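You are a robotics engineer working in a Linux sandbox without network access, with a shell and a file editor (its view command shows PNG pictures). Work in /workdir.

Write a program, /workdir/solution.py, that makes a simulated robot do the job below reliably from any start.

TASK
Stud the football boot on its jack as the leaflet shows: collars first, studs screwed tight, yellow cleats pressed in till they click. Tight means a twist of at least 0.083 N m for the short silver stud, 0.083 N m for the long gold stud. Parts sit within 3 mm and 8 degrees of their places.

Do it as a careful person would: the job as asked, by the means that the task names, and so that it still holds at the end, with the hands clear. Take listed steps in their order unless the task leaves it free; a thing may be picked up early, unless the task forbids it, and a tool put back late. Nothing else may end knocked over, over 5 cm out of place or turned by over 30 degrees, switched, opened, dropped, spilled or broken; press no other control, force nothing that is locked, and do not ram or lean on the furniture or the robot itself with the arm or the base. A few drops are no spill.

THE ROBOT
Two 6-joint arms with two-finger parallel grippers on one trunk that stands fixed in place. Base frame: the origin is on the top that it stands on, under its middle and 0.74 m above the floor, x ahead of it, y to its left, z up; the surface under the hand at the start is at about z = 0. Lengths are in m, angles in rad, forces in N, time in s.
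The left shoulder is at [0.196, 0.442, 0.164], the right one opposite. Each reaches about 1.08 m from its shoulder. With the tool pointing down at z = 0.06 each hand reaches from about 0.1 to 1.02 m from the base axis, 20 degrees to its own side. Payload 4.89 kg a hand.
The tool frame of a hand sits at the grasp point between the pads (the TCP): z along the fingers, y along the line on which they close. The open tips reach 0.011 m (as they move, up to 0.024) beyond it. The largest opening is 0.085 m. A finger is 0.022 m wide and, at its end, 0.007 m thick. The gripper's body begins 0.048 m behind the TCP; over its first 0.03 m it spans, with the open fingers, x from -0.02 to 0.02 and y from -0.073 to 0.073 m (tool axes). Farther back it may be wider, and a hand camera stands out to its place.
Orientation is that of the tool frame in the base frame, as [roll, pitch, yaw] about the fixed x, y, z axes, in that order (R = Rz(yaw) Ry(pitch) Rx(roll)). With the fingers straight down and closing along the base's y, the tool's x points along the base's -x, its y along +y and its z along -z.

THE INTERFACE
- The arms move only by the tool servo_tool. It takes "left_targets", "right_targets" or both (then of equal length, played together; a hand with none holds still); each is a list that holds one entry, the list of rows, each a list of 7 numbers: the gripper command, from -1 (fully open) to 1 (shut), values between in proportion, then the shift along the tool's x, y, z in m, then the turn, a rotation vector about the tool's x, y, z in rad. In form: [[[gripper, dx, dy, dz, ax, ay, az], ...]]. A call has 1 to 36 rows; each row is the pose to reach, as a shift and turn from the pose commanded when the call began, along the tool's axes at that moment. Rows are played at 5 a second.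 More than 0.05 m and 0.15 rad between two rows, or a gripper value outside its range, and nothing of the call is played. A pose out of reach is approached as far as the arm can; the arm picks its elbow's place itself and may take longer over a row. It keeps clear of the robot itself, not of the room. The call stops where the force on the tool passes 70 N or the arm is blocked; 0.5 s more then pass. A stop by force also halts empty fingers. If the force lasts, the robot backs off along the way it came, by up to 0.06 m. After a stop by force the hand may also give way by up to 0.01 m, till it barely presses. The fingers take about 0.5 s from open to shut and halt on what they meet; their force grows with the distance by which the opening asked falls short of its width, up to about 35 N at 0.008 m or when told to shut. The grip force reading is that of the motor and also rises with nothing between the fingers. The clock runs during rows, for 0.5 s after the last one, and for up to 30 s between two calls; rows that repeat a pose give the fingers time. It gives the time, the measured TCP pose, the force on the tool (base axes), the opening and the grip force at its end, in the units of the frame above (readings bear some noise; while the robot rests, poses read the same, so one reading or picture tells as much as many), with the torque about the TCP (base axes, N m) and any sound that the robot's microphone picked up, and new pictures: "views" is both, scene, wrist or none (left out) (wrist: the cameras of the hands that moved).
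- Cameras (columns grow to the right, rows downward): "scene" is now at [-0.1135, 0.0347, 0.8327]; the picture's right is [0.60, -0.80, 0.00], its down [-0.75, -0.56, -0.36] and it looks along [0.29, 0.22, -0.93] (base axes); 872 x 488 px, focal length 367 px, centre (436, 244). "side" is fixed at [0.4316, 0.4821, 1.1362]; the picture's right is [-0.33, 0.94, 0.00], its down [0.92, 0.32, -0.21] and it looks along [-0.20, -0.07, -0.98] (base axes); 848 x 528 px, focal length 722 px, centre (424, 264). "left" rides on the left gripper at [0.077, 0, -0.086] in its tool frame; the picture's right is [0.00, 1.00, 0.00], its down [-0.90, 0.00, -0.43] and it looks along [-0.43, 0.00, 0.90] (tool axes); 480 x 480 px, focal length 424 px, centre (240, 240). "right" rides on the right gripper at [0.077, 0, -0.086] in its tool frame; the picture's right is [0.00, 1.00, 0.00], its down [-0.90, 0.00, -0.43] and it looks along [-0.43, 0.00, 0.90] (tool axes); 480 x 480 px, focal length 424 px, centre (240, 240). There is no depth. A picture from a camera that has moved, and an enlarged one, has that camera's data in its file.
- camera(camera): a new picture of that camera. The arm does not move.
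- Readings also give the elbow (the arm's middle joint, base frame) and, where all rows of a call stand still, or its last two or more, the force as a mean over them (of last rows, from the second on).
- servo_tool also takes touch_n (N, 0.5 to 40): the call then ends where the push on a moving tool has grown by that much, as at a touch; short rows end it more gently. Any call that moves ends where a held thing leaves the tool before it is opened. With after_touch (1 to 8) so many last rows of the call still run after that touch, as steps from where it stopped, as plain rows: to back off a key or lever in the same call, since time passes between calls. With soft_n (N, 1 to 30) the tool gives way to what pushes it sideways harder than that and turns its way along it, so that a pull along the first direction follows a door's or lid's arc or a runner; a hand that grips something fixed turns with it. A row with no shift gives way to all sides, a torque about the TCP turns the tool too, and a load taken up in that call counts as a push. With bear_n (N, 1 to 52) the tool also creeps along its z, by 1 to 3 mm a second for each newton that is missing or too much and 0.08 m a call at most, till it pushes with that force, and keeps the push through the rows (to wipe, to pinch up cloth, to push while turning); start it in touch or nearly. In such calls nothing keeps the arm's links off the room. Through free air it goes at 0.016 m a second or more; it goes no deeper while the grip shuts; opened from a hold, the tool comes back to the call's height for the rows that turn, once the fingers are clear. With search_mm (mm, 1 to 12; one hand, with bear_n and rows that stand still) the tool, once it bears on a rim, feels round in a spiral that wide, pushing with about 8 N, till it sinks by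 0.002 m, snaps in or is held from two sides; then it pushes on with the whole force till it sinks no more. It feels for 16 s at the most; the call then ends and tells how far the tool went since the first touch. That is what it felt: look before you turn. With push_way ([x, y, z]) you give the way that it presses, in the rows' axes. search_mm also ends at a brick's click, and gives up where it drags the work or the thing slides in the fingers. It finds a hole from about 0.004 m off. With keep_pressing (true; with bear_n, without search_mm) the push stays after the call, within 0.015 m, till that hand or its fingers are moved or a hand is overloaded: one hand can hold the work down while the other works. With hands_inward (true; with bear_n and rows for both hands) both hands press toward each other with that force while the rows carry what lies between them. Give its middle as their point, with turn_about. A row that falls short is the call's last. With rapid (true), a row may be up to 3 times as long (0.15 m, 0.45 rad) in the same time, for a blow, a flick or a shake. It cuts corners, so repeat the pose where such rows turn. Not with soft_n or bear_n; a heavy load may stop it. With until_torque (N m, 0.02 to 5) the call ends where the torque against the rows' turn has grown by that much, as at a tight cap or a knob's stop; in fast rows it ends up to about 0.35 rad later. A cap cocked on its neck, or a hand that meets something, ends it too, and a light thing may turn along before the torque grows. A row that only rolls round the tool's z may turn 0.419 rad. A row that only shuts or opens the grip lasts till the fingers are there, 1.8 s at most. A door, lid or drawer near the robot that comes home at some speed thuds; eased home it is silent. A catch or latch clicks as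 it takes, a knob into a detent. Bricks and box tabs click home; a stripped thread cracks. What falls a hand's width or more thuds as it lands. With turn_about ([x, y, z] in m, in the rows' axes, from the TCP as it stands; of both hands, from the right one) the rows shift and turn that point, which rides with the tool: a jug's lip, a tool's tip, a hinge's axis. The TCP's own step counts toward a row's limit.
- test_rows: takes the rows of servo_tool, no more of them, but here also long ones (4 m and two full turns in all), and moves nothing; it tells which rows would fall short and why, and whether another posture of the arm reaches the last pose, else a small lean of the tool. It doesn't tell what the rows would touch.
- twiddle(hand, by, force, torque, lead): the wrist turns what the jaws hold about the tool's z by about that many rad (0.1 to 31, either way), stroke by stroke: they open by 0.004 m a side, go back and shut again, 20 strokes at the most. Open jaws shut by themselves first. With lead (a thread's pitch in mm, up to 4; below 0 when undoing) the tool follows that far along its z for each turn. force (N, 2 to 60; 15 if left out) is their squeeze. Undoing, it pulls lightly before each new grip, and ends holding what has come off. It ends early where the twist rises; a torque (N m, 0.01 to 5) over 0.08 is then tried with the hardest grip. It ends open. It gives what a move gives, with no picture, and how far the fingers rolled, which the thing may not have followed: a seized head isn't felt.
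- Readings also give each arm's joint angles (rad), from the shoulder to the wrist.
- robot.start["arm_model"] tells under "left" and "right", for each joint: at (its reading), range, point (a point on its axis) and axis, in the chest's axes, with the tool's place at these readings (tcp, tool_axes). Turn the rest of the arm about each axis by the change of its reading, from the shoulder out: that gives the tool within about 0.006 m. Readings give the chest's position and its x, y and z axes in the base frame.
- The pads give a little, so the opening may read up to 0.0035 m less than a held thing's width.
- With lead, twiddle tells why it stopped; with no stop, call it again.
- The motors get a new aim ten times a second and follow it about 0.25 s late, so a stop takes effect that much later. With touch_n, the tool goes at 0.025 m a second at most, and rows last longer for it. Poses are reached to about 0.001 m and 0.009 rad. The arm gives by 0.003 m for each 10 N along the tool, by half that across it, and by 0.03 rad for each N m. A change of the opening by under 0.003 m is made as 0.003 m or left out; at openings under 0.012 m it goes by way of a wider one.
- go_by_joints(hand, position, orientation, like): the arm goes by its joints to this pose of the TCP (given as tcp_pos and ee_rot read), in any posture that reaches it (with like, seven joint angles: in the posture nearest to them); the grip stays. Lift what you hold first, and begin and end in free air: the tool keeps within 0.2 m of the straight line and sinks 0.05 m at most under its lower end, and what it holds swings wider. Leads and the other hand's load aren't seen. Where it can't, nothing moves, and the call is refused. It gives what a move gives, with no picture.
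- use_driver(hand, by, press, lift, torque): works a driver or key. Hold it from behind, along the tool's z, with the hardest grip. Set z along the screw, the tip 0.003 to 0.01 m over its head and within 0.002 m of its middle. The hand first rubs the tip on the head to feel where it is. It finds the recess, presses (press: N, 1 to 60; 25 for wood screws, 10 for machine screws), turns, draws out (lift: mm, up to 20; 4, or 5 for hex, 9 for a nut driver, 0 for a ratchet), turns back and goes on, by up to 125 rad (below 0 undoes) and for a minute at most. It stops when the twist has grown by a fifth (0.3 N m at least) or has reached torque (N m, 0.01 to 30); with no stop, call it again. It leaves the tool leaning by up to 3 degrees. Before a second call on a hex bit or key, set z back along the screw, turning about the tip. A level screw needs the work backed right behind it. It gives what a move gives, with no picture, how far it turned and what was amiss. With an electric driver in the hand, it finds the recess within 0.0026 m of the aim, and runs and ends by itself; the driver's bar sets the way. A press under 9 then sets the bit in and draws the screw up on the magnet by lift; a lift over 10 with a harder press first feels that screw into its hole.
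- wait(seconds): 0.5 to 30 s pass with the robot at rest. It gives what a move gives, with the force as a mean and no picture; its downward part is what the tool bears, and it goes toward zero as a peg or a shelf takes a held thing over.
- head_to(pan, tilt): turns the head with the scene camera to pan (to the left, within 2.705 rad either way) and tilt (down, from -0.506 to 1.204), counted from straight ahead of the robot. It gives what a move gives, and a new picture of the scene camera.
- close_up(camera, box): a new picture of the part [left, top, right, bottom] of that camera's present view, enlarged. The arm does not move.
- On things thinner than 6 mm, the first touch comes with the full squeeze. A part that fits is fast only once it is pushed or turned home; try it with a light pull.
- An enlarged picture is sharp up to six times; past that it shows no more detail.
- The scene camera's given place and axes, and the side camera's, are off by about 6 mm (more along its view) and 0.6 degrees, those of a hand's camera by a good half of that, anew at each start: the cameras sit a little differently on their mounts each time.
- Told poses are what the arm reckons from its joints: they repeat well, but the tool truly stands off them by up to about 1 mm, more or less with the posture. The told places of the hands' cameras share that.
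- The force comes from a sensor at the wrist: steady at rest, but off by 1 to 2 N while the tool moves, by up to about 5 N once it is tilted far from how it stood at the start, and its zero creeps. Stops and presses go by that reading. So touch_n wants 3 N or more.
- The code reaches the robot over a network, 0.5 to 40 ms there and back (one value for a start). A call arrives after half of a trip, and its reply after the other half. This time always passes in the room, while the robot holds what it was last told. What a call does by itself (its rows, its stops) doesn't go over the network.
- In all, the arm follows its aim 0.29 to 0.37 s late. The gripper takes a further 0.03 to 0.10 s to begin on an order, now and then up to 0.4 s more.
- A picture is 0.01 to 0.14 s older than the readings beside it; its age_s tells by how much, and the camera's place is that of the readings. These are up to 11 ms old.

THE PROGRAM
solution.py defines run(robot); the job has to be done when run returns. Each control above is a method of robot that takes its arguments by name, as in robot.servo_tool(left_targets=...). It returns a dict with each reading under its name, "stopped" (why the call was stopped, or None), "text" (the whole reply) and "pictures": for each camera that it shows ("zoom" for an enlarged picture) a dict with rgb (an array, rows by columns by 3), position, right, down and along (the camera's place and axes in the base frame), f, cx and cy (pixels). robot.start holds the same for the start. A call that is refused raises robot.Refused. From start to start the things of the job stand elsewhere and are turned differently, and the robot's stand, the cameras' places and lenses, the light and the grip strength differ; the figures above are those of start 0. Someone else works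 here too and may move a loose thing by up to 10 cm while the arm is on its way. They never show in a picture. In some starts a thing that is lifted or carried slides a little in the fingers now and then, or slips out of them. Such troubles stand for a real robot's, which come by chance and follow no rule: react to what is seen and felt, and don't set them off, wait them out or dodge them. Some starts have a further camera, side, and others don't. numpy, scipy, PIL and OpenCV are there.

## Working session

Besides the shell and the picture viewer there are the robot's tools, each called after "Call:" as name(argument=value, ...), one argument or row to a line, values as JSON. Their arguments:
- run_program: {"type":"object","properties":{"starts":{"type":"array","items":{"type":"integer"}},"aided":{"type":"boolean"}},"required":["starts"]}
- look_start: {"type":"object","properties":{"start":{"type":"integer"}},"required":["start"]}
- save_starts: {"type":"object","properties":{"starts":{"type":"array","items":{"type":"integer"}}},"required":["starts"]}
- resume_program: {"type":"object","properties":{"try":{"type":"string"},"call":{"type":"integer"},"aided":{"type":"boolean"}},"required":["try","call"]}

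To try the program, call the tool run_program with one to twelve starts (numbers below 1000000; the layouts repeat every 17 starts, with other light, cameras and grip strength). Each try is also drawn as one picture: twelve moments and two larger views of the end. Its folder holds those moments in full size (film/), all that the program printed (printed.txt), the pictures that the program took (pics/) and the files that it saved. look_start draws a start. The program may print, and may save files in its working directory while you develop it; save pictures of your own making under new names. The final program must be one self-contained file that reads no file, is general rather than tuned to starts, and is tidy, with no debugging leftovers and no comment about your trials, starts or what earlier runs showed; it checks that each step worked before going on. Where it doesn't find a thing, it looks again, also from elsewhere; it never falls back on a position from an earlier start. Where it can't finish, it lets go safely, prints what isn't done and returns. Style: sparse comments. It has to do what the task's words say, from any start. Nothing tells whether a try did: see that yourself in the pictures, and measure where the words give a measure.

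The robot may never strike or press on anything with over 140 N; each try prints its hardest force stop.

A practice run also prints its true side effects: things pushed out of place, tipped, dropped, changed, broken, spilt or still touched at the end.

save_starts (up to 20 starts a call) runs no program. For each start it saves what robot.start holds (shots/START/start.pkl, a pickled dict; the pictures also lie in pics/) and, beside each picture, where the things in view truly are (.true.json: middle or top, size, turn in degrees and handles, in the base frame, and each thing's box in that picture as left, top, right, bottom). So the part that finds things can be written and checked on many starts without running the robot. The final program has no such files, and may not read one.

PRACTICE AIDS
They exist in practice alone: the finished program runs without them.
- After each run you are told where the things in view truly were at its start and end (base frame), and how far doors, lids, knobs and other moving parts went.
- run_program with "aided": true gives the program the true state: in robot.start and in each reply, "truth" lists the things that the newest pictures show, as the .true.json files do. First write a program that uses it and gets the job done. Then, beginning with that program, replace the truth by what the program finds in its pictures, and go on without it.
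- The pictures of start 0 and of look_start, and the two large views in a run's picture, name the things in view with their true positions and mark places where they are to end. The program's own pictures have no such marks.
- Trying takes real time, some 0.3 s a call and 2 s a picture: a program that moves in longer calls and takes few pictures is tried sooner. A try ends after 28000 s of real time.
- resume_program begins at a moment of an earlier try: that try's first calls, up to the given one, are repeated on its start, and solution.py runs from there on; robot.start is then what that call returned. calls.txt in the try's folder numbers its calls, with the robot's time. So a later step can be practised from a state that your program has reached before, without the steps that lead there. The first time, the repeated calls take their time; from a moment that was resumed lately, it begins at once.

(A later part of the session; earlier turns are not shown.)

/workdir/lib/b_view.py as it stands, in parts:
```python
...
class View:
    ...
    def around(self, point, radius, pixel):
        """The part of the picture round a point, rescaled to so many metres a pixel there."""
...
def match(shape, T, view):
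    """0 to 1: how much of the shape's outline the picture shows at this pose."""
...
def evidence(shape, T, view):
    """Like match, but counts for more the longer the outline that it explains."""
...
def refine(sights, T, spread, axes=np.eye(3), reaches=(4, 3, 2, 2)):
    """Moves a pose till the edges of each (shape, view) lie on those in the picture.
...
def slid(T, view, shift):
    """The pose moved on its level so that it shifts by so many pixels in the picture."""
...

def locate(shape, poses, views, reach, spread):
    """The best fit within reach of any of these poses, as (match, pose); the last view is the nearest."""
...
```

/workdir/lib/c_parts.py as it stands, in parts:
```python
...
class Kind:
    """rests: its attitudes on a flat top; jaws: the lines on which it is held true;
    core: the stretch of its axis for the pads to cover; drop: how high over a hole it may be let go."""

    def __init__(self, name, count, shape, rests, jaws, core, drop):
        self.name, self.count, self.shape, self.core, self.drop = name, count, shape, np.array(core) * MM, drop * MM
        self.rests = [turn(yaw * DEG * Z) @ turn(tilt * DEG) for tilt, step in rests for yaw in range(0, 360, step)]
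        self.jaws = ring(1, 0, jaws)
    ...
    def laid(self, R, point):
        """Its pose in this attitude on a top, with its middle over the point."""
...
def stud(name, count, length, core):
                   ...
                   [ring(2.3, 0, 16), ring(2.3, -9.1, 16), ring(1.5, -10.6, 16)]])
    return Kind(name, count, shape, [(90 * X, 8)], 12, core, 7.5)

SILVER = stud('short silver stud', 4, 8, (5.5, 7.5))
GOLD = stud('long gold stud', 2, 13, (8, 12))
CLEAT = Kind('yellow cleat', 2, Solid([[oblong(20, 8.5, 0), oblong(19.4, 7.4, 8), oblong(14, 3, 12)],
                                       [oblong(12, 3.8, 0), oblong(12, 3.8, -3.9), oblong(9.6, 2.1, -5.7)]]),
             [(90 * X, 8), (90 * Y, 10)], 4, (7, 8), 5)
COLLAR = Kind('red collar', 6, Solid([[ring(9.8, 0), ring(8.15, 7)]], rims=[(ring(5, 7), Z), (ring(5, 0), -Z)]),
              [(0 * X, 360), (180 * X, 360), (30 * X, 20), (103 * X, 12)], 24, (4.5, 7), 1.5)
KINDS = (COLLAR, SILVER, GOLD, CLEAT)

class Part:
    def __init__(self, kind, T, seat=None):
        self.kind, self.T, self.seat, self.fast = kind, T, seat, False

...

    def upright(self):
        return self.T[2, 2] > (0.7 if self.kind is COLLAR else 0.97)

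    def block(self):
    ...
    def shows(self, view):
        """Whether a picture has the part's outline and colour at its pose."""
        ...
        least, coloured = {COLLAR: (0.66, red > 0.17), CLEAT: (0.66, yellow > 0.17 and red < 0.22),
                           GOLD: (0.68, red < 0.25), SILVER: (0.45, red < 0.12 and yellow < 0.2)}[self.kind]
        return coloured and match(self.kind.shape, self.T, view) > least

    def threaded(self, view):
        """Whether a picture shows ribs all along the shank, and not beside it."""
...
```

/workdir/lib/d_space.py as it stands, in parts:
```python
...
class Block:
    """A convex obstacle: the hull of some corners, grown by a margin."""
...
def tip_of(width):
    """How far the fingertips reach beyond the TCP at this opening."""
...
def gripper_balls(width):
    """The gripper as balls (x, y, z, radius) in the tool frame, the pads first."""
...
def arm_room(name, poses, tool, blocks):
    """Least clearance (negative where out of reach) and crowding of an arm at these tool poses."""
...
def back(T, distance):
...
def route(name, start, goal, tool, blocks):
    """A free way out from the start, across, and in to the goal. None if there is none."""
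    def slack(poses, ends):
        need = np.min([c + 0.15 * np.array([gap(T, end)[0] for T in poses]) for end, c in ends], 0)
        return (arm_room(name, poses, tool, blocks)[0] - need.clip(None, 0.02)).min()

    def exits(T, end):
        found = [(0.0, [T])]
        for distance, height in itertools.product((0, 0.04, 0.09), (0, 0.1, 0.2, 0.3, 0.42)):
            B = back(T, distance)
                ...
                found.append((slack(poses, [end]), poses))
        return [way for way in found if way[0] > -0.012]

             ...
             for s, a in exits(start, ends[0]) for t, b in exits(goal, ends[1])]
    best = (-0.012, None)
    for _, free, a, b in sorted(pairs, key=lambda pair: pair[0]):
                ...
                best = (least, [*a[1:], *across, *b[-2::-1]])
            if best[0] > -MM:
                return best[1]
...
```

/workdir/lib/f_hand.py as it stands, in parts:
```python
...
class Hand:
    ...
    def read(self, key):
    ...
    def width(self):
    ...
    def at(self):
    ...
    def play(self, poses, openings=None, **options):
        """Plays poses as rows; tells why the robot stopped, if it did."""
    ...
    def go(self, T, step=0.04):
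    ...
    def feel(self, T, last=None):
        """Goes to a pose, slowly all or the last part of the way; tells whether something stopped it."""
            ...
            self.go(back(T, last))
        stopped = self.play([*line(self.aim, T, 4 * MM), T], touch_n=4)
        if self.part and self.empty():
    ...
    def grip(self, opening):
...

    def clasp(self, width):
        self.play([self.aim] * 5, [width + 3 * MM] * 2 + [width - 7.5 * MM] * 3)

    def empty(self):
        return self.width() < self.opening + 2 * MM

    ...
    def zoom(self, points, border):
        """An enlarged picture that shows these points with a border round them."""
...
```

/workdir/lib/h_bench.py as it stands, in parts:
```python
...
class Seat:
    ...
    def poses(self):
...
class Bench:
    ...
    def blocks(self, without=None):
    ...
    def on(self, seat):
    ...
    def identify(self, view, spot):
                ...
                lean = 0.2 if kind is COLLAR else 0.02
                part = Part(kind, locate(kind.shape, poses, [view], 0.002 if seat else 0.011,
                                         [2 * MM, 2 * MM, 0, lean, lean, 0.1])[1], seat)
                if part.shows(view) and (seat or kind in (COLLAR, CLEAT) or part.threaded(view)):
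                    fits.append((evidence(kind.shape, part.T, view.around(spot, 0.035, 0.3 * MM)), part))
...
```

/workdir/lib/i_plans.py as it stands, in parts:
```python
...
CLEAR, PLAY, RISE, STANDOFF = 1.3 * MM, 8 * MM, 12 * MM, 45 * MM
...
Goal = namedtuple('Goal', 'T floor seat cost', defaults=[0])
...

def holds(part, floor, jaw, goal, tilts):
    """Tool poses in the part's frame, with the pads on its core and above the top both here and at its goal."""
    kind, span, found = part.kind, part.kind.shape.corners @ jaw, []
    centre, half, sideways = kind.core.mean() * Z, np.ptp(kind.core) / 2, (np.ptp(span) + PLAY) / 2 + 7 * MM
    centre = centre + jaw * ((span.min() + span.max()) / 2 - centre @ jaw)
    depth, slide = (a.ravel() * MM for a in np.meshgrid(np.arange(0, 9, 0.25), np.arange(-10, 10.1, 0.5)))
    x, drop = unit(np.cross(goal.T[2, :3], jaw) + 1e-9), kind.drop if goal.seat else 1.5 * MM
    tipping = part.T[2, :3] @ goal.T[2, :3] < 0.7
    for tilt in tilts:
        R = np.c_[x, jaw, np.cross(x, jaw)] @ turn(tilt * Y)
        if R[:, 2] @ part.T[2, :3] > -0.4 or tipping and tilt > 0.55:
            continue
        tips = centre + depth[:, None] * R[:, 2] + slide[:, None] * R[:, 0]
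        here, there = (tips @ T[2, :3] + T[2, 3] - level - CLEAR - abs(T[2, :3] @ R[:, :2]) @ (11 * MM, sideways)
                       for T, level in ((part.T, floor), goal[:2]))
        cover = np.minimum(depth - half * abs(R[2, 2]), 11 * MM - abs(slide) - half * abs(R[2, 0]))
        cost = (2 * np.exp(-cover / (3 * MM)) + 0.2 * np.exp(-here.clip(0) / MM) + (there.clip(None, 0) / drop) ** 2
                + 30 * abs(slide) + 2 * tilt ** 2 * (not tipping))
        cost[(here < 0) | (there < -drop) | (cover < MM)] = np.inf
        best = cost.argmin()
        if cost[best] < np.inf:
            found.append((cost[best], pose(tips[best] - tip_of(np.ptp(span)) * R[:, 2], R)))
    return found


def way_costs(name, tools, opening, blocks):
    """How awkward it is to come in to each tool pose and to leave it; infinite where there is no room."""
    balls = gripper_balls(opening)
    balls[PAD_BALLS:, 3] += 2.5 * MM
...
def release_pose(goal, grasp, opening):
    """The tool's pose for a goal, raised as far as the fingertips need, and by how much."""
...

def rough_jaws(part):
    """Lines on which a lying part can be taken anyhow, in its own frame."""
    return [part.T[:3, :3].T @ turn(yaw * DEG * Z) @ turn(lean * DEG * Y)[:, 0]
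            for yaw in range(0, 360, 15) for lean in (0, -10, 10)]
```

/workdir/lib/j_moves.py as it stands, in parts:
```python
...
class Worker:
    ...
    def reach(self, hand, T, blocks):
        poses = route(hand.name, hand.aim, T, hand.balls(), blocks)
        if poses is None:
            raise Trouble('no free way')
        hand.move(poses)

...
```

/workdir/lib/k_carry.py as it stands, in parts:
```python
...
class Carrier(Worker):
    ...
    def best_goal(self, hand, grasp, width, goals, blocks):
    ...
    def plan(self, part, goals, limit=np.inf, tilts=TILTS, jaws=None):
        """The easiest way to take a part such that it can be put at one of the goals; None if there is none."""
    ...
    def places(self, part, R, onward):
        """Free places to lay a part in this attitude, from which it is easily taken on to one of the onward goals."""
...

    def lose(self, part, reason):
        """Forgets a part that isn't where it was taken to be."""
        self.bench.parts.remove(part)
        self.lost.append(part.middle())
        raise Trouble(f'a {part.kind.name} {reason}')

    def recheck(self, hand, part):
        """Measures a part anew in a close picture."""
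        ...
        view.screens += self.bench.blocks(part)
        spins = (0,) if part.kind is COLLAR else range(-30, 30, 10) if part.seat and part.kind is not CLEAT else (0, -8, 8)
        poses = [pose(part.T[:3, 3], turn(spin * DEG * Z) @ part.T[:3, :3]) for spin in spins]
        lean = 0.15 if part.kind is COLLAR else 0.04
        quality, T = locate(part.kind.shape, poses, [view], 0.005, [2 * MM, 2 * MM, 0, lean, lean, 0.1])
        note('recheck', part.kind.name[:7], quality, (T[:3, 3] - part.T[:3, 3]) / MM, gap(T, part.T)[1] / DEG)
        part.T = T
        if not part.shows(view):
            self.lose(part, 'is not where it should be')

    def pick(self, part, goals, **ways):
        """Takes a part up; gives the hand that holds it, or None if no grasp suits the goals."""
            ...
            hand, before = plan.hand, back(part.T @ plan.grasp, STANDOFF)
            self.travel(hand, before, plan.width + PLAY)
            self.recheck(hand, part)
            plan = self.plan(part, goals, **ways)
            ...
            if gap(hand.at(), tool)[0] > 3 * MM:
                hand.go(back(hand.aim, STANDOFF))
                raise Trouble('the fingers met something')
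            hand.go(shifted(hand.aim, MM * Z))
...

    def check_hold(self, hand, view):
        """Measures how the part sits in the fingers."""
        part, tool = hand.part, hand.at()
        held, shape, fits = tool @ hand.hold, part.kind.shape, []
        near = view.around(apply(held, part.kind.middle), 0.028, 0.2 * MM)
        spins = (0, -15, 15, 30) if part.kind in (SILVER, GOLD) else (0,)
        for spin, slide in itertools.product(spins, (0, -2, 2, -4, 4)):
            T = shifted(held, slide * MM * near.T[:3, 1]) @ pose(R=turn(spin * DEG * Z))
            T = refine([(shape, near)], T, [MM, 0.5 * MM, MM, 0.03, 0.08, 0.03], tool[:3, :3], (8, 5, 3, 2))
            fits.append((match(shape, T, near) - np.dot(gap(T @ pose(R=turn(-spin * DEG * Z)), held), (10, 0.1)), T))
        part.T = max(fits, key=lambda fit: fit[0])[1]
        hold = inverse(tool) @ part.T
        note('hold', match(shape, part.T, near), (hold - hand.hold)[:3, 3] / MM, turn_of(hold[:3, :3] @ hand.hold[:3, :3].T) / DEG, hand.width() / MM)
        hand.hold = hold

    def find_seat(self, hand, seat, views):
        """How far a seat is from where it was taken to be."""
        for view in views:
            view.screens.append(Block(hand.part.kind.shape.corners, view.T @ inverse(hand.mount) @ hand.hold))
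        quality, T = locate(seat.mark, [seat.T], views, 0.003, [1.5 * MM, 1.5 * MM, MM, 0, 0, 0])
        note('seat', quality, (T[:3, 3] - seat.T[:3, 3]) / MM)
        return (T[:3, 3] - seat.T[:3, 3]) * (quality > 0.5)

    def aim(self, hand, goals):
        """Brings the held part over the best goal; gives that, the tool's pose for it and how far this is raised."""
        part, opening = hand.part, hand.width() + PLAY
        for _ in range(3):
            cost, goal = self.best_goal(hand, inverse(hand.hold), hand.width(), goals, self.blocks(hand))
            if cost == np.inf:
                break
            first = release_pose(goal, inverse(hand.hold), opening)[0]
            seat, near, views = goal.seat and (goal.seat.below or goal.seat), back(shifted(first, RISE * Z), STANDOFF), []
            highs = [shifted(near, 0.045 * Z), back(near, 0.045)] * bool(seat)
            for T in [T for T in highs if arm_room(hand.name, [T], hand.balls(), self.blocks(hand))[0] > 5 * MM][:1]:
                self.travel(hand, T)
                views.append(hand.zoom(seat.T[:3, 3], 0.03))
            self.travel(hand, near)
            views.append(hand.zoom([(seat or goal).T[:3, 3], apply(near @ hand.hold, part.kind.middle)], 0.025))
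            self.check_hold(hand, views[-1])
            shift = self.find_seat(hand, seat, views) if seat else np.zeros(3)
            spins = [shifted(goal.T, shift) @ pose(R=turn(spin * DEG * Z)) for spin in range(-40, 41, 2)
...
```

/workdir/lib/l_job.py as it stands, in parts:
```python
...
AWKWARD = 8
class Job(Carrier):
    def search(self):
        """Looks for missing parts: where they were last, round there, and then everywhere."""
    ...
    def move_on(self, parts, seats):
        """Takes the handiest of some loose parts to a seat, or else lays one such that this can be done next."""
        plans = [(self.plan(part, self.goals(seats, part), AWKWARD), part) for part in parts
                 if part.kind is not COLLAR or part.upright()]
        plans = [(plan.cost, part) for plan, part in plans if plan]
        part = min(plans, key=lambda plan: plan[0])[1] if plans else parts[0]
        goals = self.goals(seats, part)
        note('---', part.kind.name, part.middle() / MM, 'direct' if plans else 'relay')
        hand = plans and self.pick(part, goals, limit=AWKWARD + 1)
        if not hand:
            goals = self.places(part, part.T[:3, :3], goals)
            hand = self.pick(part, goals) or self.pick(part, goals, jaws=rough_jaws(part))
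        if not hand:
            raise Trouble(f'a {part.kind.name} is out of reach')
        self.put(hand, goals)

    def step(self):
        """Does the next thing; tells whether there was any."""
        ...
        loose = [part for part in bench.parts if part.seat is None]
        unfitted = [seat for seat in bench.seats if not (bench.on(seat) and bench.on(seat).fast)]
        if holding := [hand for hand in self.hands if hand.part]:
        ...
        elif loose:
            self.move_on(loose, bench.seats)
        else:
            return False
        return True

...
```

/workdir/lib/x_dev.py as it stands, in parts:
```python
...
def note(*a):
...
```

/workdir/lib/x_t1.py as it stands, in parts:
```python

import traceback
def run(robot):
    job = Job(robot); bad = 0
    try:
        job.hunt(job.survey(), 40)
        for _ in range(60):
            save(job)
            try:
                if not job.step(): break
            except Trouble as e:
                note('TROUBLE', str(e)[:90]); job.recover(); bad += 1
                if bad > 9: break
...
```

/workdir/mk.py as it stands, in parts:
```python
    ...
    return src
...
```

View /workdir/my/a.png

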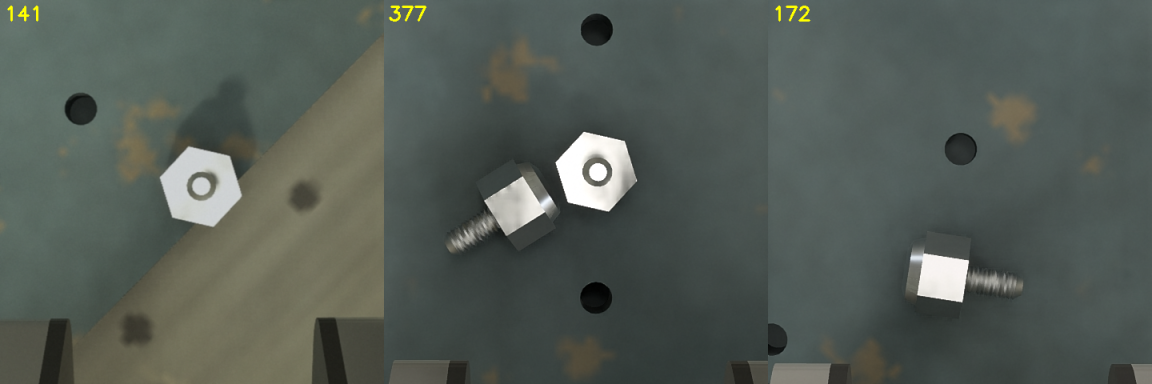

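```bash
cd /workdir && python3 - <<'EOF'
def sub(f,a,b):
    s=open(f).read(); assert s.count(a)==1,(f,a,s.count(a)); open(f,'w').write(s.replace(a,b))
f='lib/c_parts.py'
sub(f,'''    """rests: its attitudes on a flat top; jaws: the lines on which it is held true;
    core: the stretch of its axis for the pads to cover; drop: how high over a hole it may be let go."""

    def __init__(self, name, count, shape, rests, jaws, core, drop):
        self.name, self.count, self.shape, self.core, self.drop = name, count, shape, np.array(core) * MM, drop * MM
''','''    """rests: its attitudes on a flat top; stages: the leans by which it is turned the right way up;
    jaws: the lines on which it is held true; core: the stretch of its axis for the pads to cover;
    depth: how far it reaches into or over its seat."""

    def __init__(self, name, count, shape, rests, stages, jaws, core, depth):
        self.name, self.count, self.shape, self.core, self.depth = name, count, shape, np.array(core) * MM, depth * MM
        self.stages = [turn(lean * DEG * X) for lean in stages]
''')
sub(f,"[(90 * X, 8)], 12, core, 7.5)","[(90 * X, 8), (180 * X, 70)], [90], 12, core, 10.6)")
sub(f,"(90 * Y, 10)], 4, (7, 8), 5)","(90 * Y, 10)], [], 4, (7, 8), 5.7)")
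sub(f,"(103 * X, 12)], 24, (4.5, 7), 1.5)","(103 * X, 12)], [30, 103], 24, (4.5, 7), 4.1)")
sub(f,"SILVER: (0.45,","SILVER: (0.53,")
sub(f,'''        return coloured and match(self.kind.shape, self.T, view) > least''','''        return coloured and match(self.kind.shape, self.T, view) > (0.78 if self.T[2, 2] < -0.9 else least)''')
sub('lib/i_plans.py',"kind.drop if goal.seat else 1.5 * MM","max(0.7 * kind.depth, 5 * MM) if goal.seat and kind is not COLLAR else 1.5 * MM")
sub('lib/h_bench.py',"(seat or kind in (COLLAR, CLEAT) or part.threaded(view))","(kind in (COLLAR, CLEAT) or abs(part.T[2, 2]) > 0.9 or part.threaded(view))")
sub('lib/i_plans.py','def rough_jaws(part):\n    """Lines on which a lying part can be taken anyhow, in its own frame."""\n    return [part.T[:3, :3].T @ turn(yaw * DEG * Z) @ turn(lean * DEG * Y)[:, 0]\n            for yaw in range(0, 360, 15) for lean in (0, -10, 10)]',
'''def rough_jaws(part, step):
    """Lines every so many degrees from a lying part's axis on which it can be taken anyhow, in its own frame."""
    start = np.arctan2(part.T[1, 2], part.T[0, 2])
    return [part.T[:3, :3].T @ turn((start + yaw * DEG) * Z) @ turn(lean * DEG * Y)[:, 0]
            for yaw in range(0, 360, step) for lean in (0, -10, 10)]''')
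f='lib/d_space.py'
sub(f,'''        need = np.min([c + 0.15 * np.array([gap(T, end)[0] for T in poses]) for end, c in ends], 0)
        return (arm_room(name, poses, tool, blocks)[0] - need.clip(None, 0.02)).min()
''','''        """0 or more where the room is ample, -1 where it is the least that will do."""
        ample = np.min([c + 0.15 * gap(np.array(poses), end)[0] for end, c in ends], 0).clip(None, 0.02)
        return ((arm_room(name, poses, tool, blocks)[0] - ample) / (0.8 * ample.clip(0) + 2 * MM)).min()
''')
sub(f,"if way[0] > -0.012]","if way[0] > -1]")
sub(f,"best = (-0.012, None)","best = (-1, None)")
sub(f,"if best[0] > -MM:","if best[0] > -0.2:")
sub(f,"(0, 0.04, 0.09), (0, 0.1","(0, 0.03, 0.06, 0.11), (0, 0.1")
f='lib/f_hand.py'
sub(f,"[width + 3 * MM] * 2 + [width - 7.5 * MM] * 3)","[width + 3 * MM] * 2 + [0] * 3)")
sub(f,"self.width() < self.opening + 2 * MM","self.width() < 3 * MM")
sub(f,"touch_n=4)","touch_n=7)")
sub(f,'''    def clasp(''','''    def roll(self, angle, **options):
        """Rolls the tool about its own axis; tells whether something stopped it."""
        angles = np.linspace(0, angle, int(abs(angle) / 0.4) + 2)
        return bool(self.play([self.aim @ pose(R=turn(a * Z)) for a in [*angles[1:], angle]], **options))

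    def clasp(''')
f='lib/k_carry.py'
s=open(f).read()
s=s[:s.index('    def check_hold(')]+'''    def check_hold(self, hand, view):
        """Measures how the part sits in the fingers, but for its distance from the camera."""
        part, tool = hand.part, hand.at()
        held, shape, fits = tool @ hand.hold, part.kind.shape, []
        middle = apply(held, part.kind.middle)
        near, ray = view.around(middle, 0.028, 0.2 * MM), unit(middle - view.eye)
        across = unit(np.cross(tool[:3, 1], ray))
        axes = np.c_[across, np.cross(ray, across), ray]
        for spin, slide in itertools.product((0, -15, 15, 30) if part.kind in STUDS else (0,), (0, -2, 2, -4, 4)):
            T = shifted(held, slide * MM * across) @ pose(R=turn(spin * DEG * Z))
            T = refine([(shape, near)], T, [MM, 0.5 * MM, 0, 0.03, 0.08, 0.03], axes, (8, 5, 3, 2))
            fits.append((match(shape, T, near) - np.dot(gap(T @ pose(R=turn(-spin * DEG * Z)), held), (10, 0.1)), T))
        part.T = max(fits, key=lambda fit: fit[0])[1]
        hold = inverse(tool) @ part.T
        note('hold', match(shape, part.T, near), (hold - hand.hold)[:3, 3] / MM, turn_of(hold[:3, :3] @ hand.hold[:3, :3].T) / DEG, hand.width() / MM)
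        hand.hold = hold

    def find_seat(self, hand, seat, view):
        """How far a seat is from where it was taken to be, across the line of sight."""
        view.screens.append(Block(hand.part.kind.shape.corners, hand.part.T))
        quality, T = locate(seat.mark, [seat.T], view, 0.004, [2 * MM, 2 * MM, 0, 0, 0, 0])
        shift, ray = T[:3, 3] - seat.T[:3, 3], unit(T[:3, 3] - view.eye)
        note('seat', quality, (shift - shift @ ray * ray) / MM)
        return (shift - shift @ ray * ray) * (quality > 0.5)

    def aim(self, hand, goals):
        """Brings the held part near the best goal; gives that, the tool's pose for it and how far this is raised."""
        part, opening = hand.part, hand.width() + PLAY
        for _ in range(3):
            cost, goal = self.best_goal(hand, inverse(hand.hold), hand.width(), goals, self.blocks(hand))
            if cost == np.inf:
                break
            first, lift = release_pose(goal, inverse(hand.hold), opening)
            self.trying = (hand.name, first)
            self.travel(hand, back(shifted(first, RISE * Z), STANDOFF))
            if goal.seat is None:
                return goal, first, lift
            seat = goal.seat.below or goal.seat
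            view = hand.zoom([seat.T[:3, 3], apply(hand.aim @ hand.hold, part.kind.middle)], 0.025)
            self.check_hold(hand, view)
            shift = self.find_seat(hand, seat, view)
            spins = [shifted(goal.T, shift) @ pose(R=turn(spin * DEG * Z)) for spin in range(-40, 41, 2)
                     if spin == 0 or part.kind is not CLEAT]
            goal = goal._replace(T=min(spins, key=lambda T: gap(T, part.T)[1]), floor=goal.floor + shift[2])
            tool, lift = release_pose(goal, inverse(hand.hold), opening)
            if gap(tool, first)[1] < 0.1:
                return goal, tool, lift
        raise Trouble('no room to put the part')

    def lower(self, hand, tool, depth):
        """Lowers a part this deep into its seat; where it bears on the rim, tries again a little aside."""
        for T in probes(tool):
            above = shifted(T, (depth + 2.5 * MM) * Z)
            hand.go(above, 0.02)
            idle = hand.read('ft_force')
            hand.go(shifted(T, max(depth - 3.5 * MM, -0.5 * MM) * Z), 3 * MM)
            note('probe', (T - tool)[:3, 3] / MM, hand.read('ft_force') - idle, (hand.at() - hand.aim)[:3, 3] / MM)
            if (hand.read('ft_force') - idle)[2] < 4:
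                return T
            hand.go(above)
        raise Trouble('a part does not go into its seat')

    def release(self, hand, goal):
        part = hand.part
        part.T, part.seat, hand.part = goal.T, goal.seat, None
        hand.play([hand.aim] * 3, [hand.width() + PLAY] * 3)
        hand.go(back(hand.aim, STANDOFF), 0.015)
        return part

    def put(self, hand, goals):
        """Puts the held part at one of the goals, and looks that it is there."""
        goal, tool, lift = self.aim(hand, goals)
        if goal.seat:
            hand.go(shifted(self.lower(hand, tool, hand.part.kind.depth - lift), -0.5 * MM * Z), 3 * MM)
        else:
            hand.go(shifted(tool, RISE * Z), 0.02)
            hand.feel(tool)
        note('put', 'lift', lift / MM, (hand.at() - tool)[:3, 3] / MM, hand.read('ft_force'), 'tilt', np.arcsin(tool[2, 0]) / DEG, goal.T[:3, 3] / MM)
        part = self.release(hand, goal)
        if goal.seat:
            self.recheck(hand, part)
        else:
            self.forget(part)
        self.trying = None
'''
open(f,'w').write(s)
sub(f,'''    def lose(self, part, reason):
        """Forgets a part that isn't where it was taken to be."""
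        self.bench.parts.remove(part)
        self.lost.append(part.middle())
        raise Trouble(f'a {part.kind.name} {reason}')
''','''    def forget(self, part):
        """Has a part looked for anew."""
        self.bench.parts.remove(part)
        self.lost.append(part.middle())
''')
sub(f,'''        part.T = T
        if not part.shows(view):
            self.lose(part, 'is not where it should be')''','''        astray = part.seat and (gap(T, part.seat.T)[0] > 3 * MM or T[2, 2] < 0.98)
        if astray or not Part(part.kind, T).shows(view):
            self.forget(part)
            raise Trouble(f'a {part.kind.name} is not where it should be')
        part.T = T''')
sub(f,"locate(part.kind.shape, poses, [view], 0.005","locate(part.kind.shape, poses, view, 0.005")
sub(f,"range(-30, 30, 10) if part.seat and part.kind is not CLEAT else","range(-30, 30, 10) if part.seat and part.kind in STUDS else")
sub(f,'''            self.travel(hand, before, plan.width + PLAY)
''','''            self.trying = (hand.name, part.T @ plan.grasp)
            self.travel(hand, before, plan.width + PLAY)
            self.trying = None
''')
sub(f,"            hand.go(back(hand.aim, STANDOFF))\n            raise Trouble('the fingers shut","            hand.go(back(hand.aim, STANDOFF))\n            raise Trouble('the fingers shut")
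sub('lib/c_parts.py',"KINDS = (COLLAR, SILVER, GOLD, CLEAT)","KINDS, STUDS = (COLLAR, SILVER, GOLD, CLEAT), (SILVER, GOLD)")
sub('lib/h_bench.py',"poses, [view], 0.002","poses, view, 0.002")
s=open('lib/b_view.py').read()
s=s[:s.index('def locate(')]+'''def locate(shape, poses, view, reach, spread):
    """The best fit within reach of any of these poses, as (match, pose)."""
    near = view.around(poses[0][:3, 3], 0.024 + reach, 0.3 * MM)
    fits = [refine([(shape, near)], slid(T, near, shift), spread, reaches=(3, 2, 6, 4, 3, 2))
            for _, T, shift in search(shape, poses, near, int(reach / (0.3 * MM)))]
    if not fits:
        return 0.0, poses[0]
    T = max(fits, key=lambda fit: evidence(shape, fit, near))
    T = refine([(shape, view.around(T[:3, 3], 0.024, 0.15 * MM))], T, np.multiply(spread, 0.5), reaches=(3, 2, 2))
    return match(shape, T, near), T
'''
open('lib/b_view.py','w').write(s)
open('lib/i_plans.py','a').write('''

def probes(tool):
    """The pose, and poses beside it, first those toward and away from the camera."""
    across = unit(tool[:3, 1] * [1, 1, 0])
    steps = ((0, 0), (1, 0), (-1, 0), (0, 1), (0, -1), (2, 0), (-2, 0), (1, 1), (-1, -1), (1, -1), (-1, 1), (3, 0), (-3, 0))
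    return [shifted(tool, 1.3 * MM * (u * np.cross(Z, across) + v * across)) for u, v in steps]
''')
f='lib/l_job.py'
sub(f,'''        plans = [(self.plan(part, self.goals(seats, part), AWKWARD), part) for part in parts
                 if part.kind is not COLLAR or part.upright()]
        plans = [(plan.cost, part) for plan, part in plans if plan]
        part = min(plans, key=lambda plan: plan[0])[1] if plans else parts[0]
        goals = self.goals(seats, part)
        note('---', part.kind.name, part.middle() / MM, 'direct' if plans else 'relay')
        hand = plans and self.pick(part, goals, limit=AWKWARD + 1)
        if not hand:
            goals = self.places(part, part.T[:3, :3], goals)
            hand = self.pick(part, goals) or self.pick(part, goals, jaws=rough_jaws(part))
        if not hand:
            raise Trouble(f'a {part.kind.name} is out of reach')
''','''        plans = [(self.plan(part, self.goals(seats, part), AWKWARD), part) for part in parts if not part.stages()]
        plans = [(plan.cost, part) for plan, part in plans if plan]
        part = min(plans, key=lambda plan: plan[0])[1] if plans else parts[0]
        goals = self.goals(seats, part)
        note('---', part.kind.name, part.middle() / MM, 'direct' if plans else 'relay', len(part.stages()))
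        for R in part.stages():
            goals = self.places(part, R, goals)
        hand = self.pick(part, goals, limit=AWKWARD + 1)
        if not hand:
            goals = self.places(part, part.T[:3, :3], goals)
            hand = (self.pick(part, goals) or self.pick(part, goals, jaws=rough_jaws(part, 180))
                    or self.pick(part, goals, jaws=rough_jaws(part, 15)))
        if not hand:
            self.bench.parts.sort(key=lambda other: other is part)
            raise Trouble(f'a {part.kind.name} is out of reach')
''')
sub(f,'''            self.move_on(loose, bench.seats)
''','''            self.move_on(loose, bench.seats)
        elif unfitted:
            self.fit([seat for seat in unfitted if seat.kinds == unfitted[0].kinds])
''')
sub(f,"if not (bench.on(seat) and bench.on(seat).fast)]","if not bench.on(seat)]")
sub(f,'''    def step(self):''','''    def fit(self, seats):
        """Takes a stud or a cleat from the holder and fits it in one of these seats."""
        kind = seats[0].kinds[0]
        ways = dict(tilts=[0], jaws=kind.jaws[1::2])
        plans = [(self.plan(part, self.goals(seats, part), **ways), part) for part in self.bench.parts
                 if part.kind is kind and part.seat in self.bench.stands]
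        part = min(plans, key=lambda plan: plan[0].cost if plan[0] else np.inf)[1]
        note('=== fit', kind.name)
        hand = self.pick(part, self.goals(seats, part), **ways)
        if not hand:
            raise Trouble(f'a {kind.name} is out of reach')
        (self.press if kind is CLEAT else self.screw)(hand, self.goals(seats, part))

    def screw(self, hand, goals):
        goal, tool, _ = self.aim(hand, goals)
        upright = turn(np.cross(tool[:3, 2], -Z)) @ tool[:3, :3]
        tip = -hand.part.kind.depth * Z
        tool = pose(apply(goal.T, tip) - upright @ apply(hand.hold, tip), upright)
        rolls = np.arange(-350, 351, 10) * DEG
        stuck = arm_room(hand.name, [tool @ pose(R=turn(a * Z)) for a in rolls], gripper_balls(0.02), self.blocks(hand))[0] < MM
        low, high = rolls[stuck & (rolls < 0)].max() + 15 * DEG, rolls[stuck & (rolls > 0)].min() - 15 * DEG
        stroke = (high - low - 0.8) // (60 * DEG) * 60 * DEG
        note('rolls', low / DEG, high / DEG, stroke / DEG)
        def log(tag): note(tag, 'z', (hand.at() - tool)[:3, 3] / MM, 'F', hand.read('ft_force') - idle, 'T', (hand.read('ft_torque')[2] - zero) * 1000, 'w', hand.width() / MM, str(hand.reading['stopped'])[:40], *[l for l in hand.reading['text'].split('\\n') if 'sound' in l or 'hear' in l])
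        for T in probes(tool)[:5]:
            hand.go(shifted(T, RISE * Z), 0.02)
            idle, zero = hand.read('ft_force'), hand.read('ft_torque')[2]
            for z in (8, 7, 6, 5, 4, 3, 2):
                hand.go(shifted(T, z * MM * Z), 3 * MM); log('down%d' % z)
                if (hand.read('ft_force') - idle)[2] > 6:
                    break
            hand.roll(low); log('back')
            hand.roll(stroke); log('first')
            here = hand.aim
            hand.play([shifted(here, 3.5 * MM * Z)] * 3); log('pull')
            if (hand.read('ft_force') - idle)[2] < -2.5:
                break
        else:
            raise Trouble('a stud does not take')
        hand.play([shifted(here, 1.5 * MM * Z)] * 2)
        part, hand.part = hand.part, None
        part.T, part.seat = goal.T, goal.seat
        start = pose([*goal.T[:2, 3], hand.aim[2, 3]], upright @ turn(low * Z))
        for k in range(int(50 / stroke)):
            start = shifted(start, -0.8 * MM * stroke / (2 * np.pi) * Z)
            hand.grip(0.02)
            hand.roll(-stroke)
            hand.go(start)
            zero = hand.read('ft_torque')[2]
            hand.clasp(0.013); log('clasp')
            stopped = hand.roll(stroke, until_torque=0.06); log('stroke%d' % k)
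            if stopped:
                break
        for k in range(8):
            hand.play([hand.aim @ pose(R=turn(0.1 * Z))] * 4); log('tight')
            if hand.width() > 0.0142:
                break
        hand.grip(0.021); log('open')
        hand.go(back(hand.aim, STANDOFF), 0.015)
        self.trying = None
        self.recheck(hand, part)

    def press(self, hand, goals):
        goal, tool, _ = self.aim(hand, goals)
        def log(tag): note(tag, 'z', (hand.at() - tool)[:3, 3] / MM, 'F', hand.read('ft_force') - idle, 'w', hand.width() / MM, str(hand.reading['stopped'])[:40], *[l for l in hand.reading['text'].split('\\n') if not l.startswith(('left_', 'right_', 'time', 'chest', 'head'))])
        hand.go(shifted(tool, 9 * MM * Z), 0.02)
        idle = hand.read('ft_force')
        for z in range(7, -5, -1):
            hand.play([shifted(tool, z * MM * Z)] * 3); log('down%d' % z)
            if (hand.read('ft_force') - idle)[2] > 8:
                break
        hand.play([shifted(hand.aim, 2 * MM * Z)] * 3)
        part = self.release(hand, goal)
        hand.zoom(part.middle(), 0.03)
        hand.grip(0)
        tool = pose(goal.T[:3, 3] + (12 * MM + tip_of(0)) * Z, tool[:3, :3])
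        hand.go(shifted(tool, 8 * MM * Z), 0.02)
        for z in np.arange(6, -16, -1.5):
            hand.play([shifted(tool, z * MM * Z)] * 3); log('push%.0f' % z)
            if (hand.read('ft_force') - idle)[2] > 48:
                break
        hand.play([shifted(tool, 8 * MM * Z)] * 3)
        hand.go(back(hand.aim, STANDOFF), 0.015)
        hand.grip(0.03)
        self.trying = None
        self.recheck(hand, part)

    def step(self):''')
sub('lib/c_parts.py','''    def upright(self):
        return self.T[2, 2] > (0.7 if self.kind is COLLAR else 0.97)
''','''    def stages(self):
        return [R for R in self.kind.stages if R[2, 2] > self.T[2, 2] + 0.3]
''')
sub('lib/c_parts.py',"self.kind, self.T, self.seat, self.fast = kind, T, seat, False","self.kind, self.T, self.seat = kind, T, seat")
EOF
sed -i 's/range(60)/range(90)/; s/bad > 9/bad > 12/' lib/x_t1.py; grep -n upright lib/[a-w]*; python3 mk.py x_dev.py x_t1.py; python3 -m pyflakes solution.py 2>&1 | head; cat > t1.py <<'EOF'
from off import *
job=state('020_start0',352); b=job.bench; part=[p for p in b.parts if p.kind is CLEAT and not p.seat][0]
goals=job.places(part,part.T[:3,:3],job.goals(b.stands,part)); p=job.plan(part,goals) or job.plan(part,goals,jaws=rough_jaws(part,180)) or job.plan(part,goals,jaws=rough_jaws(part,15))
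T=back(part.T@p.grasp,STANDOFF); h=p.hand; t=time.time()
print(p.cost,p.width,route(h.name,h.aim,T,gripper_balls(.03),job.blocks(h)) is not None,time.time()-t)
for kind,R in ((SILVER,turn(np.pi*X)),(GOLD,turn(np.pi*X)),(COLLAR,turn(np.pi*X)),(COLLAR,turn(103*DEG*X)),(COLLAR,np.eye(3))):
    part=Part(kind,kind.laid(R,np.array([.22,-.1,0]))); t=time.time(); goals=job.goals(b.seats[:6] if kind is COLLAR else b.stands,part) or [Goal(T,T[2,3],b.stands[0]) for T in b.stands[0].poses()]
    for R in part.stages(): goals=job.places(part,R,goals)
    p=job.plan(part,goals,9); P=job.places(part,part.T[:3,:3],goals)
    print(kind.name,len(part.stages()),len(goals),p and (round(p.cost,1),round(np.arcsin((part.T@p.grasp)[2,0])/DEG)),len(P),'%.1fs'%(time.time()-t))
EOF
python3 t1.py
```

```text
lib/l_job.py:53:        upright = turn(np.cross(tool[:3, 2], -Z)) @ tool[:3, :3]
lib/l_job.py:55:        tool = pose(apply(goal.T, tip) - upright @ apply(hand.hold, tip), upright)
lib/l_job.py:80:        start = pose([*goal.T[:2, 3], hand.aim[2, 3]], upright @ turn(low * Z))
1682 lines
python3.13: No module named pyflakes
8.73079769692483 0.021108328519981418 False 1.5952191352844238
short silver stud 1 40 None 0 1.6s
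long gold stud 1 40 None 0 1.6s
red collar 2 40 None 0 5.5s
red collar 1 40 None 40 5.3s
red collar 0 144 (np.float64(3.6), 0) 40 10.2s
```

```bash
cd /workdir && python3 - <<'EOF'
s=open('lib/i_plans.py').read()
a=s.index('def holds('); b=s.index('def way_costs(')
s=s[:a]+'''def holds(part, floor, jaw, goal, tilts):
    """Tool poses in the part's frame, with the pads on its core and above the top both here and at its goal."""
    kind, span, found = part.kind, part.kind.shape.corners @ jaw, []
    core = kind.core if part.T[2, 2] > -0.5 else kind.core.max() - kind.core
    centre, half, sideways = core.mean() * Z, np.ptp(core) / 2, (np.ptp(span) + PLAY) / 2 + 7 * MM
    centre = centre + jaw * ((span.min() + span.max()) / 2 - centre @ jaw)
    depth, slide = (a.ravel() * MM for a in np.meshgrid(np.arange(0, 9, 0.25), np.arange(-10, 10.1, 0.5)))
    x, tipping = unit(np.cross(goal.T[2, :3], jaw) + 1e-9), part.T[2, :3] @ goal.T[2, :3] < 0.7
    drop = 1.5 * MM if not tipping else max(0.7 * kind.depth, 5 * MM) if goal.seat else 7 * MM
    for tilt in tilts:
        R = np.c_[x, jaw, np.cross(x, jaw)] @ turn(tilt * Y)
        if R[:, 2] @ part.T[2, :3] > -0.4 or tipping and goal.seat and tilt > 0.55:
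            continue
        tips = centre + depth[:, None] * R[:, 2] + slide[:, None] * R[:, 0]
        here, there = (tips @ T[2, :3] + T[2, 3] - level - CLEAR - abs(T[2, :3] @ R[:, :2]) @ (11 * MM, sideways)
                       for T, level in ((part.T, floor), goal[:2]))
        cover = np.minimum(depth - half * abs(R[2, 2]), 11 * MM - abs(slide) - half * abs(R[2, 0]))
        cover = np.minimum(cover, depth - 2 * MM)
        cost = (2 * np.exp(-cover / (3 * MM)) + 0.2 * np.exp(-here.clip(0) / MM) + (there.clip(None, 0) / drop) ** 2
                + 30 * abs(slide) + 2 * tilt ** 2 * (not tipping))
        cost[(here < 0) | (there < -drop) | (cover < MM)] = np.inf
        best = cost.argmin()
        if cost[best] < np.inf:
            found.append((cost[best], pose(tips[best] - tip_of(np.ptp(span)) * R[:, 2], R)))
    return found


'''+s[b:]
s=s.replace("        cover = np.minimum(cover, depth - 2 * MM)\n","")
open('lib/i_plans.py','w').write(s)
EOF
cat >> t1.py <<'EOF'
job=state('020_start0',352); h=job.hands[1]
tool=gripper_balls(.03); B=job.blocks(h)
a=shifted(h.aim,.1*Z); b=shifted(back(T,.03),.15*Z)
for f in (swing(h.name,a,b),line(a,b)): print((arm_room(h.name,f,tool,B)[0]/MM).round(), abs(np.diff(joints(h.name,[a,*f]),axis=0)).max(), [why(job,h,P,.03) for P in f])
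EOF
python3 t1.py
```

```text
8.73079769692483 0.021108328519981418 False 1.723522663116455
short silver stud 1 40 None 40 3.3s
long gold stud 1 40 None 40 3.8s
red collar 2 40 None 40 13.4s
red collar 1 40 (np.float64(5.1), -13) 40 5.6s
red collar 0 144 (np.float64(3.6), 0) 40 11.0s
[ 20.   9.   1.  -6. -10. -10.  -8.  -3.   4.] 0.1257690069629338 ['', '', ' own1', ' own-6', ' own-10', ' own-10', ' own-8', ' own-3', '']
[ 19.   6.  -5. -14. -19. -18. -10.   4.] 0.22561156732524879 ['', '', ' own-5', ' own-14', ' own-19', ' own-18', ' own-10', '']
```

```bash
cd /workdir && python3 - <<'EOF'
def sub(f,a,b):
    s=open(f).read(); assert s.count(a)==1,(f,a,s.count(a)); open(f,'w').write(s.replace(a,b))
sub('lib/j_moves.py','''        poses = route(hand.name, hand.aim, T, hand.balls(), blocks)
        if poses is None:
            raise Trouble('no free way')
        hand.move(poses)''','''        def way(A, B):
            return route(hand.name, A, B, hand.balls(), blocks)

        if poses := way(hand.aim, T):
            return hand.move(poses)
        for via in (PARK[hand.name], *[pose((0.36, T[1, 3], 0.4), down(yaw)) for yaw in (0, 1.5, -1.5, 3)]):
            if arm_room(hand.name, [via], hand.balls(), blocks)[0] > 0.02 and (
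                    last := way(via, T)) and (first := way(hand.aim, via)):
                return hand.move(first + last)
        raise Trouble('no free way')''')
EOF
cat > t1.py <<'EOF'
from off import *
job=state('020_start0',352); b=job.bench; part=[p for p in b.parts if p.kind is CLEAT and not p.seat][0]
goals=job.places(part,part.T[:3,:3],job.goals(b.stands,part)); p=job.plan(part,goals) or job.plan(part,goals,jaws=rough_jaws(part,180)) or job.plan(part,goals,jaws=rough_jaws(part,15))
T=back(part.T@p.grasp,STANDOFF); h=p.hand; t=time.time()
Hand.move=lambda self,P:print(len(P))
job.reach(h,T,job.blocks(h)); print(time.time()-t)
EOF
python3 t1.py;  python3 mk.py x_dev.py x_t1.py
```

```text
34
5.444185495376587
1689 lines
```

Call:
run_program(
  starts=[0,4,7,10],
  aided=true,
)

```text
start 0: the program ran to its end; ended at 2121 s after 1313 calls; force stops 1, the hardest at 90 N; side effects: none; picture: runs/021_start0/film.png
truly, at the start (base frame, m): red stud collar middle [0.286, 0.404, 0.016], turned -81.0 degrees; red stud collar middle [0.306, 0.453, 0.012], turned -93.0 degrees; red stud collar middle [0.285, 0.49, 0.02], turned -90.0 degrees; red stud collar middle [0.345, 0.39, 0.02], turned -90.0 degrees; red stud collar middle [0.345, 0.44, 0.02], turned -90.0 degrees; red stud collar middle [0.345, 0.49, 0.02], turned -90.0 degrees; short silver stud middle [0.235, 0.091, 0.006], turned 105.0 degrees; short silver stud middle [0.136, -0.002, 0.006], turned -148.0 degrees; short silver stud middle [0.468, -0.047, 0.006], turned 132.0 degrees; short silver stud middle [0.461, 0.07, 0.006], turned -128.0 degrees; long gold stud middle [0.184, -0.067, 0.006], turned 13.0 degrees; long gold stud middle [0.269, 0.183, 0.006],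 turned -58.0 degrees; yellow cleat middle [0.304, 0.138, 0.004], turned -119.0 degrees; yellow cleat middle [0.418, 0.098, 0.004], turned -178.0 degrees; leaflet middle [0.589, 0.199, 0.133], turned -90.0 degrees
truly, at the end (base frame, m): red stud collar middle [0.33, 0.174, 0.122], turned -71.0 degrees; red stud collar middle [0.379, 0.124, 0.122], turned 137.0 degrees; red stud collar middle [0.335, 0.124, 0.122], turned -152.0 degrees; red stud collar middle [0.381, 0.174, 0.122], turned -50.0 degrees; red stud collar middle [0.373, 0.284, 0.122], turned 37.0 degrees; red stud collar middle [0.339, 0.283, 0.122], turned -45.0 degrees; short silver stud middle [0.329, 0.174, 0.125], turned -22.0 degrees; short silver stud middle [0.336, 0.124, 0.13], turned 164.0 degrees; short silver stud middle [0.379, 0.124, 0.125], turned 88.0 degrees; short silver stud middle [0.381, 0.174, 0.125], turned 11.0 degrees; long gold stud middle [0.338, 0.284, 0.129], turned 98.0 degrees; long gold stud middle [0.372, 0.284, 0.133], turned -52.0 degrees; yellow cleat middle [0.359, 0.094, 0.121], turned -94.0 degrees; yellow cleat middle [0.356, 0.149, 0.121], turned -90.0 degrees; leaflet middle [0.589, 0.199, 0.133], turned -90.0 degrees; small brush wheel middle [0.345, -0.255, 0.017], turned -90.0 degrees
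troubles 10 calls 1313

start 4: the program ran to its end; ended at 1989 s after 1207 calls; force stops 0; side effects: none; picture: runs/021_start4/film.png
truly, at the start (base frame, m): red stud collar middle [0.335, 0.24, 0.02], turned -90.0 degrees; red stud collar middle [0.336, 0.29, 0.02], turned -86.0 degrees; red stud collar middle [0.351, 0.34, 0.015], turned -85.0 degrees; red stud collar middle [0.372, 0.247, 0.012], turned -107.0 degrees; red stud collar middle [0.395, 0.29, 0.02], turned -90.0 degrees; red stud collar middle [0.395, 0.34, 0.02], turned -90.0 degrees; short silver stud middle [0.256, -0.21, 0.006], turned 65.0 degrees; short silver stud middle [0.243, 0.053, 0.006], turned -64.0 degrees; short silver stud middle [0.308, -0.042, 0.006], turned -49.0 degrees; short silver stud middle [0.551, -0.177, 0.006], turned -169.0 degrees; long gold stud middle [0.19, 0.082, 0.006], turned 112.0 degrees; long gold stud middle [0.53, -0.226, 0.006], turned -8.0 degrees; yellow cleat middle [0.584, -0.267, 0.004], turned -77.0 degrees; yellow cleat middle [0.471, -0.033, 0.004], turned 162.0 degrees; leaflet middle [0.619, 0.067, 0.133], turned -91.0 degrees; small brush wheel middle [0.395, -0.405, 0.017], turned -90.0 degrees
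truly, at the end (base frame, m): red stud collar middle [0.379, 0.024, 0.122], turned -56.0 degrees; red stud collar middle [0.385, -0.026, 0.122], turned -32.0 degrees; red stud collar middle [0.431, 0.024, 0.122], turned 9.0 degrees; red stud collar middle [0.429, -0.026, 0.122], turned 175.0 degrees; red stud collar middle [0.388, 0.134, 0.122], turned -131.0 degrees; red stud collar middle [0.422, 0.134, 0.122], turned -114.0 degrees; short silver stud middle [0.379, 0.024, 0.125], turned 69.0 degrees; short silver stud middle [0.431, 0.024, 0.126], turned -41.0 degrees; short silver stud middle [0.428, -0.026, 0.125], turned 39.0 degrees; short silver stud middle [0.386, -0.026, 0.125], turned -141.0 degrees; long gold stud middle [0.422, 0.134, 0.129], turned 36.0 degrees; long gold stud middle [0.388, 0.134, 0.13], turned 139.0 degrees; yellow cleat middle [0.406, -0.001, 0.121], turned -88.0 degrees; yellow cleat middle [0.409, -0.056, 0.121], turned -89.0 degrees; leaflet middle [0.619, 0.067, 0.133], turned -91.0 degrees; small brush wheel middle [0.395, -0.405, 0.017], turned -90.0 degrees
troubles 8 calls 1207

start 7: the program ran to its end; ended at 1002 s after 593 calls; force stops 1, the hardest at 250 N; side effects: sp leaflet was pushed out of place; picture: runs/021_start7/film.png
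truly, at the start (base frame, m): red stud collar middle [0.285, 0.19, 0.02], turned -90.0 degrees; red stud collar middle [0.299, 0.235, 0.016], turned -125.0 degrees; red stud collar middle [0.305, 0.289, 0.012], turned -87.0 degrees; red stud collar middle [0.345, 0.19, 0.02], turned -90.0 degrees; red stud collar middle [0.345, 0.24, 0.02], turned -90.0 degrees; red stud collar middle [0.345, 0.29, 0.02], turned -90.0 degrees; short silver stud middle [0.212, -0.116, 0.006], turned 57.0 degrees; short silver stud middle [0.423, -0.424, 0.006], turned -72.0 degrees; short silver stud middle [0.188, -0.344, 0.006], turned -48.0 degrees; short silver stud middle [0.215, 0.014, 0.006], turned 163.0 degrees; long gold stud middle [0.125, -0.154, 0.006], turned -24.0 degrees; long gold stud middle [0.547, -0.272, 0.006], turned 92.0 degrees; yellow cleat middle [0.467, -0.204, 0.004], turned -136.0 degrees; yellow cleat middle [0.302, -0.113, 0.004], turned -85.0 degrees; leaflet middle [0.564, 0.096, 0.133], turned -93.0 degrees
truly, at the end (base frame, m): red stud collar middle [0.285, 0.19, 0.02], turned -90.0 degrees; red stud collar middle [0.299, 0.235, 0.016], turned -125.0 degrees; red stud collar middle [0.305, 0.289, 0.012], turned -87.0 degrees; red stud collar middle [0.345, 0.19, 0.02], turned -90.0 degrees; red stud collar middle [0.345, 0.24, 0.02], turned -90.0 degrees; red stud collar middle [0.345, 0.29, 0.02], turned -90.0 degrees; short silver stud middle [0.284, -0.29, 0.016], turned 45.0 degrees; short silver stud middle [0.345, -0.29, 0.016], turned -60.0 degrees; short silver stud middle [0.188, -0.344, 0.006], turned -48.0 degrees; short silver stud middle [0.345, -0.24, 0.016], turned 44.0 degrees; long gold stud middle [0.285, -0.24, 0.019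], turned 105.0 degrees; long gold stud middle [0.285, -0.189, 0.019], turned 134.0 degrees; yellow cleat middle [0.405, -0.215, 0.019], turned -90.0 degrees; steel flange middle [0.225, -0.48, 0.004], turned -90.0 degrees; small brush wheel middle [0.345, -0.455, 0.017], turned -90.0 degrees; steel flange middle [0.245, -0.58, 0.004], turned -90.0 degrees
troubles 13 calls 593

start 10: the program ran to its end; ended at 597 s after 331 calls; force stops 0; side effects: none; picture: runs/021_start10/film.png
truly, at the start (base frame, m): red stud collar middle [0.335, 0.49, 0.02], turned -90.0 degrees; red stud collar middle [0.349, 0.541, 0.016], turned -88.0 degrees; red stud collar middle [0.352, 0.585, 0.012], turned -91.0 degrees; red stud collar middle [0.397, 0.503, 0.016], turned -85.0 degrees; red stud collar middle [0.395, 0.538, 0.02], turned -88.0 degrees; red stud collar middle [0.393, 0.576, 0.016], turned -94.0 degrees; short silver stud middle [0.273, 0.409, 0.006], turned 66.0 degrees; short silver stud middle [0.632, 0.055, 0.006], turned -31.0 degrees; short silver stud middle [0.469, -0.064, 0.006], turned -113.0 degrees; short silver stud middle [0.282, 0.258, 0.006], turned -120.0 degrees; long gold stud middle [0.386, -0.072, 0.006], turned -139.0 degrees; long gold stud middle [0.597, 0.003, 0.006], turned -36.0 degrees; yellow cleat middle [0.578, 0.1, 0.004], turned 150.0 degrees; yellow cleat middle [0.455, 0.035, 0.019], turned -90.0 degrees; small brush wheel middle [0.395, -0.155, 0.017], turned -90.0 degrees; steel flange middle [0.275, -0.18, 0.004], turned -90.0 degrees
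truly, at the end (base frame, m): red stud collar middle [0.335, 0.49, 0.02], turned -90.0 degrees; red stud collar middle [0.349, 0.541, 0.016], turned -88.0 degrees; red stud collar middle [0.352, 0.585, 0.012], turned -91.0 degrees; red stud collar middle [0.397, 0.503, 0.016], turned -85.0 degrees; red stud collar middle [0.395, 0.538, 0.02], turned -88.0 degrees; red stud collar middle [0.393, 0.576, 0.016], turned -94.0 degrees; short silver stud middle [0.395, 0.06, 0.016], turned 119.0 degrees; short silver stud middle [0.335, 0.06, 0.016], turned 88.0 degrees; short silver stud middle [0.335, 0.011, 0.016], turned -89.0 degrees; short silver stud middle [0.395, 0.009, 0.016], turned 109.0 degrees; long gold stud middle [0.394, 0.11, 0.019], turned -164.0 degrees; long gold stud middle [0.336, 0.11, 0.019], turned -151.0 degrees; yellow cleat middle [0.329, 0.038, 0.02], turned -90.0 degrees; yellow cleat middle [0.455, 0.035, 0.019], turned -90.0 degrees; small brush wheel middle [0.395, -0.155, 0.017], turned -90.0 degrees; steel flange middle [0.275, -0.18, 0.004], turned -90.0 degrees
troubles 13 calls 331
```

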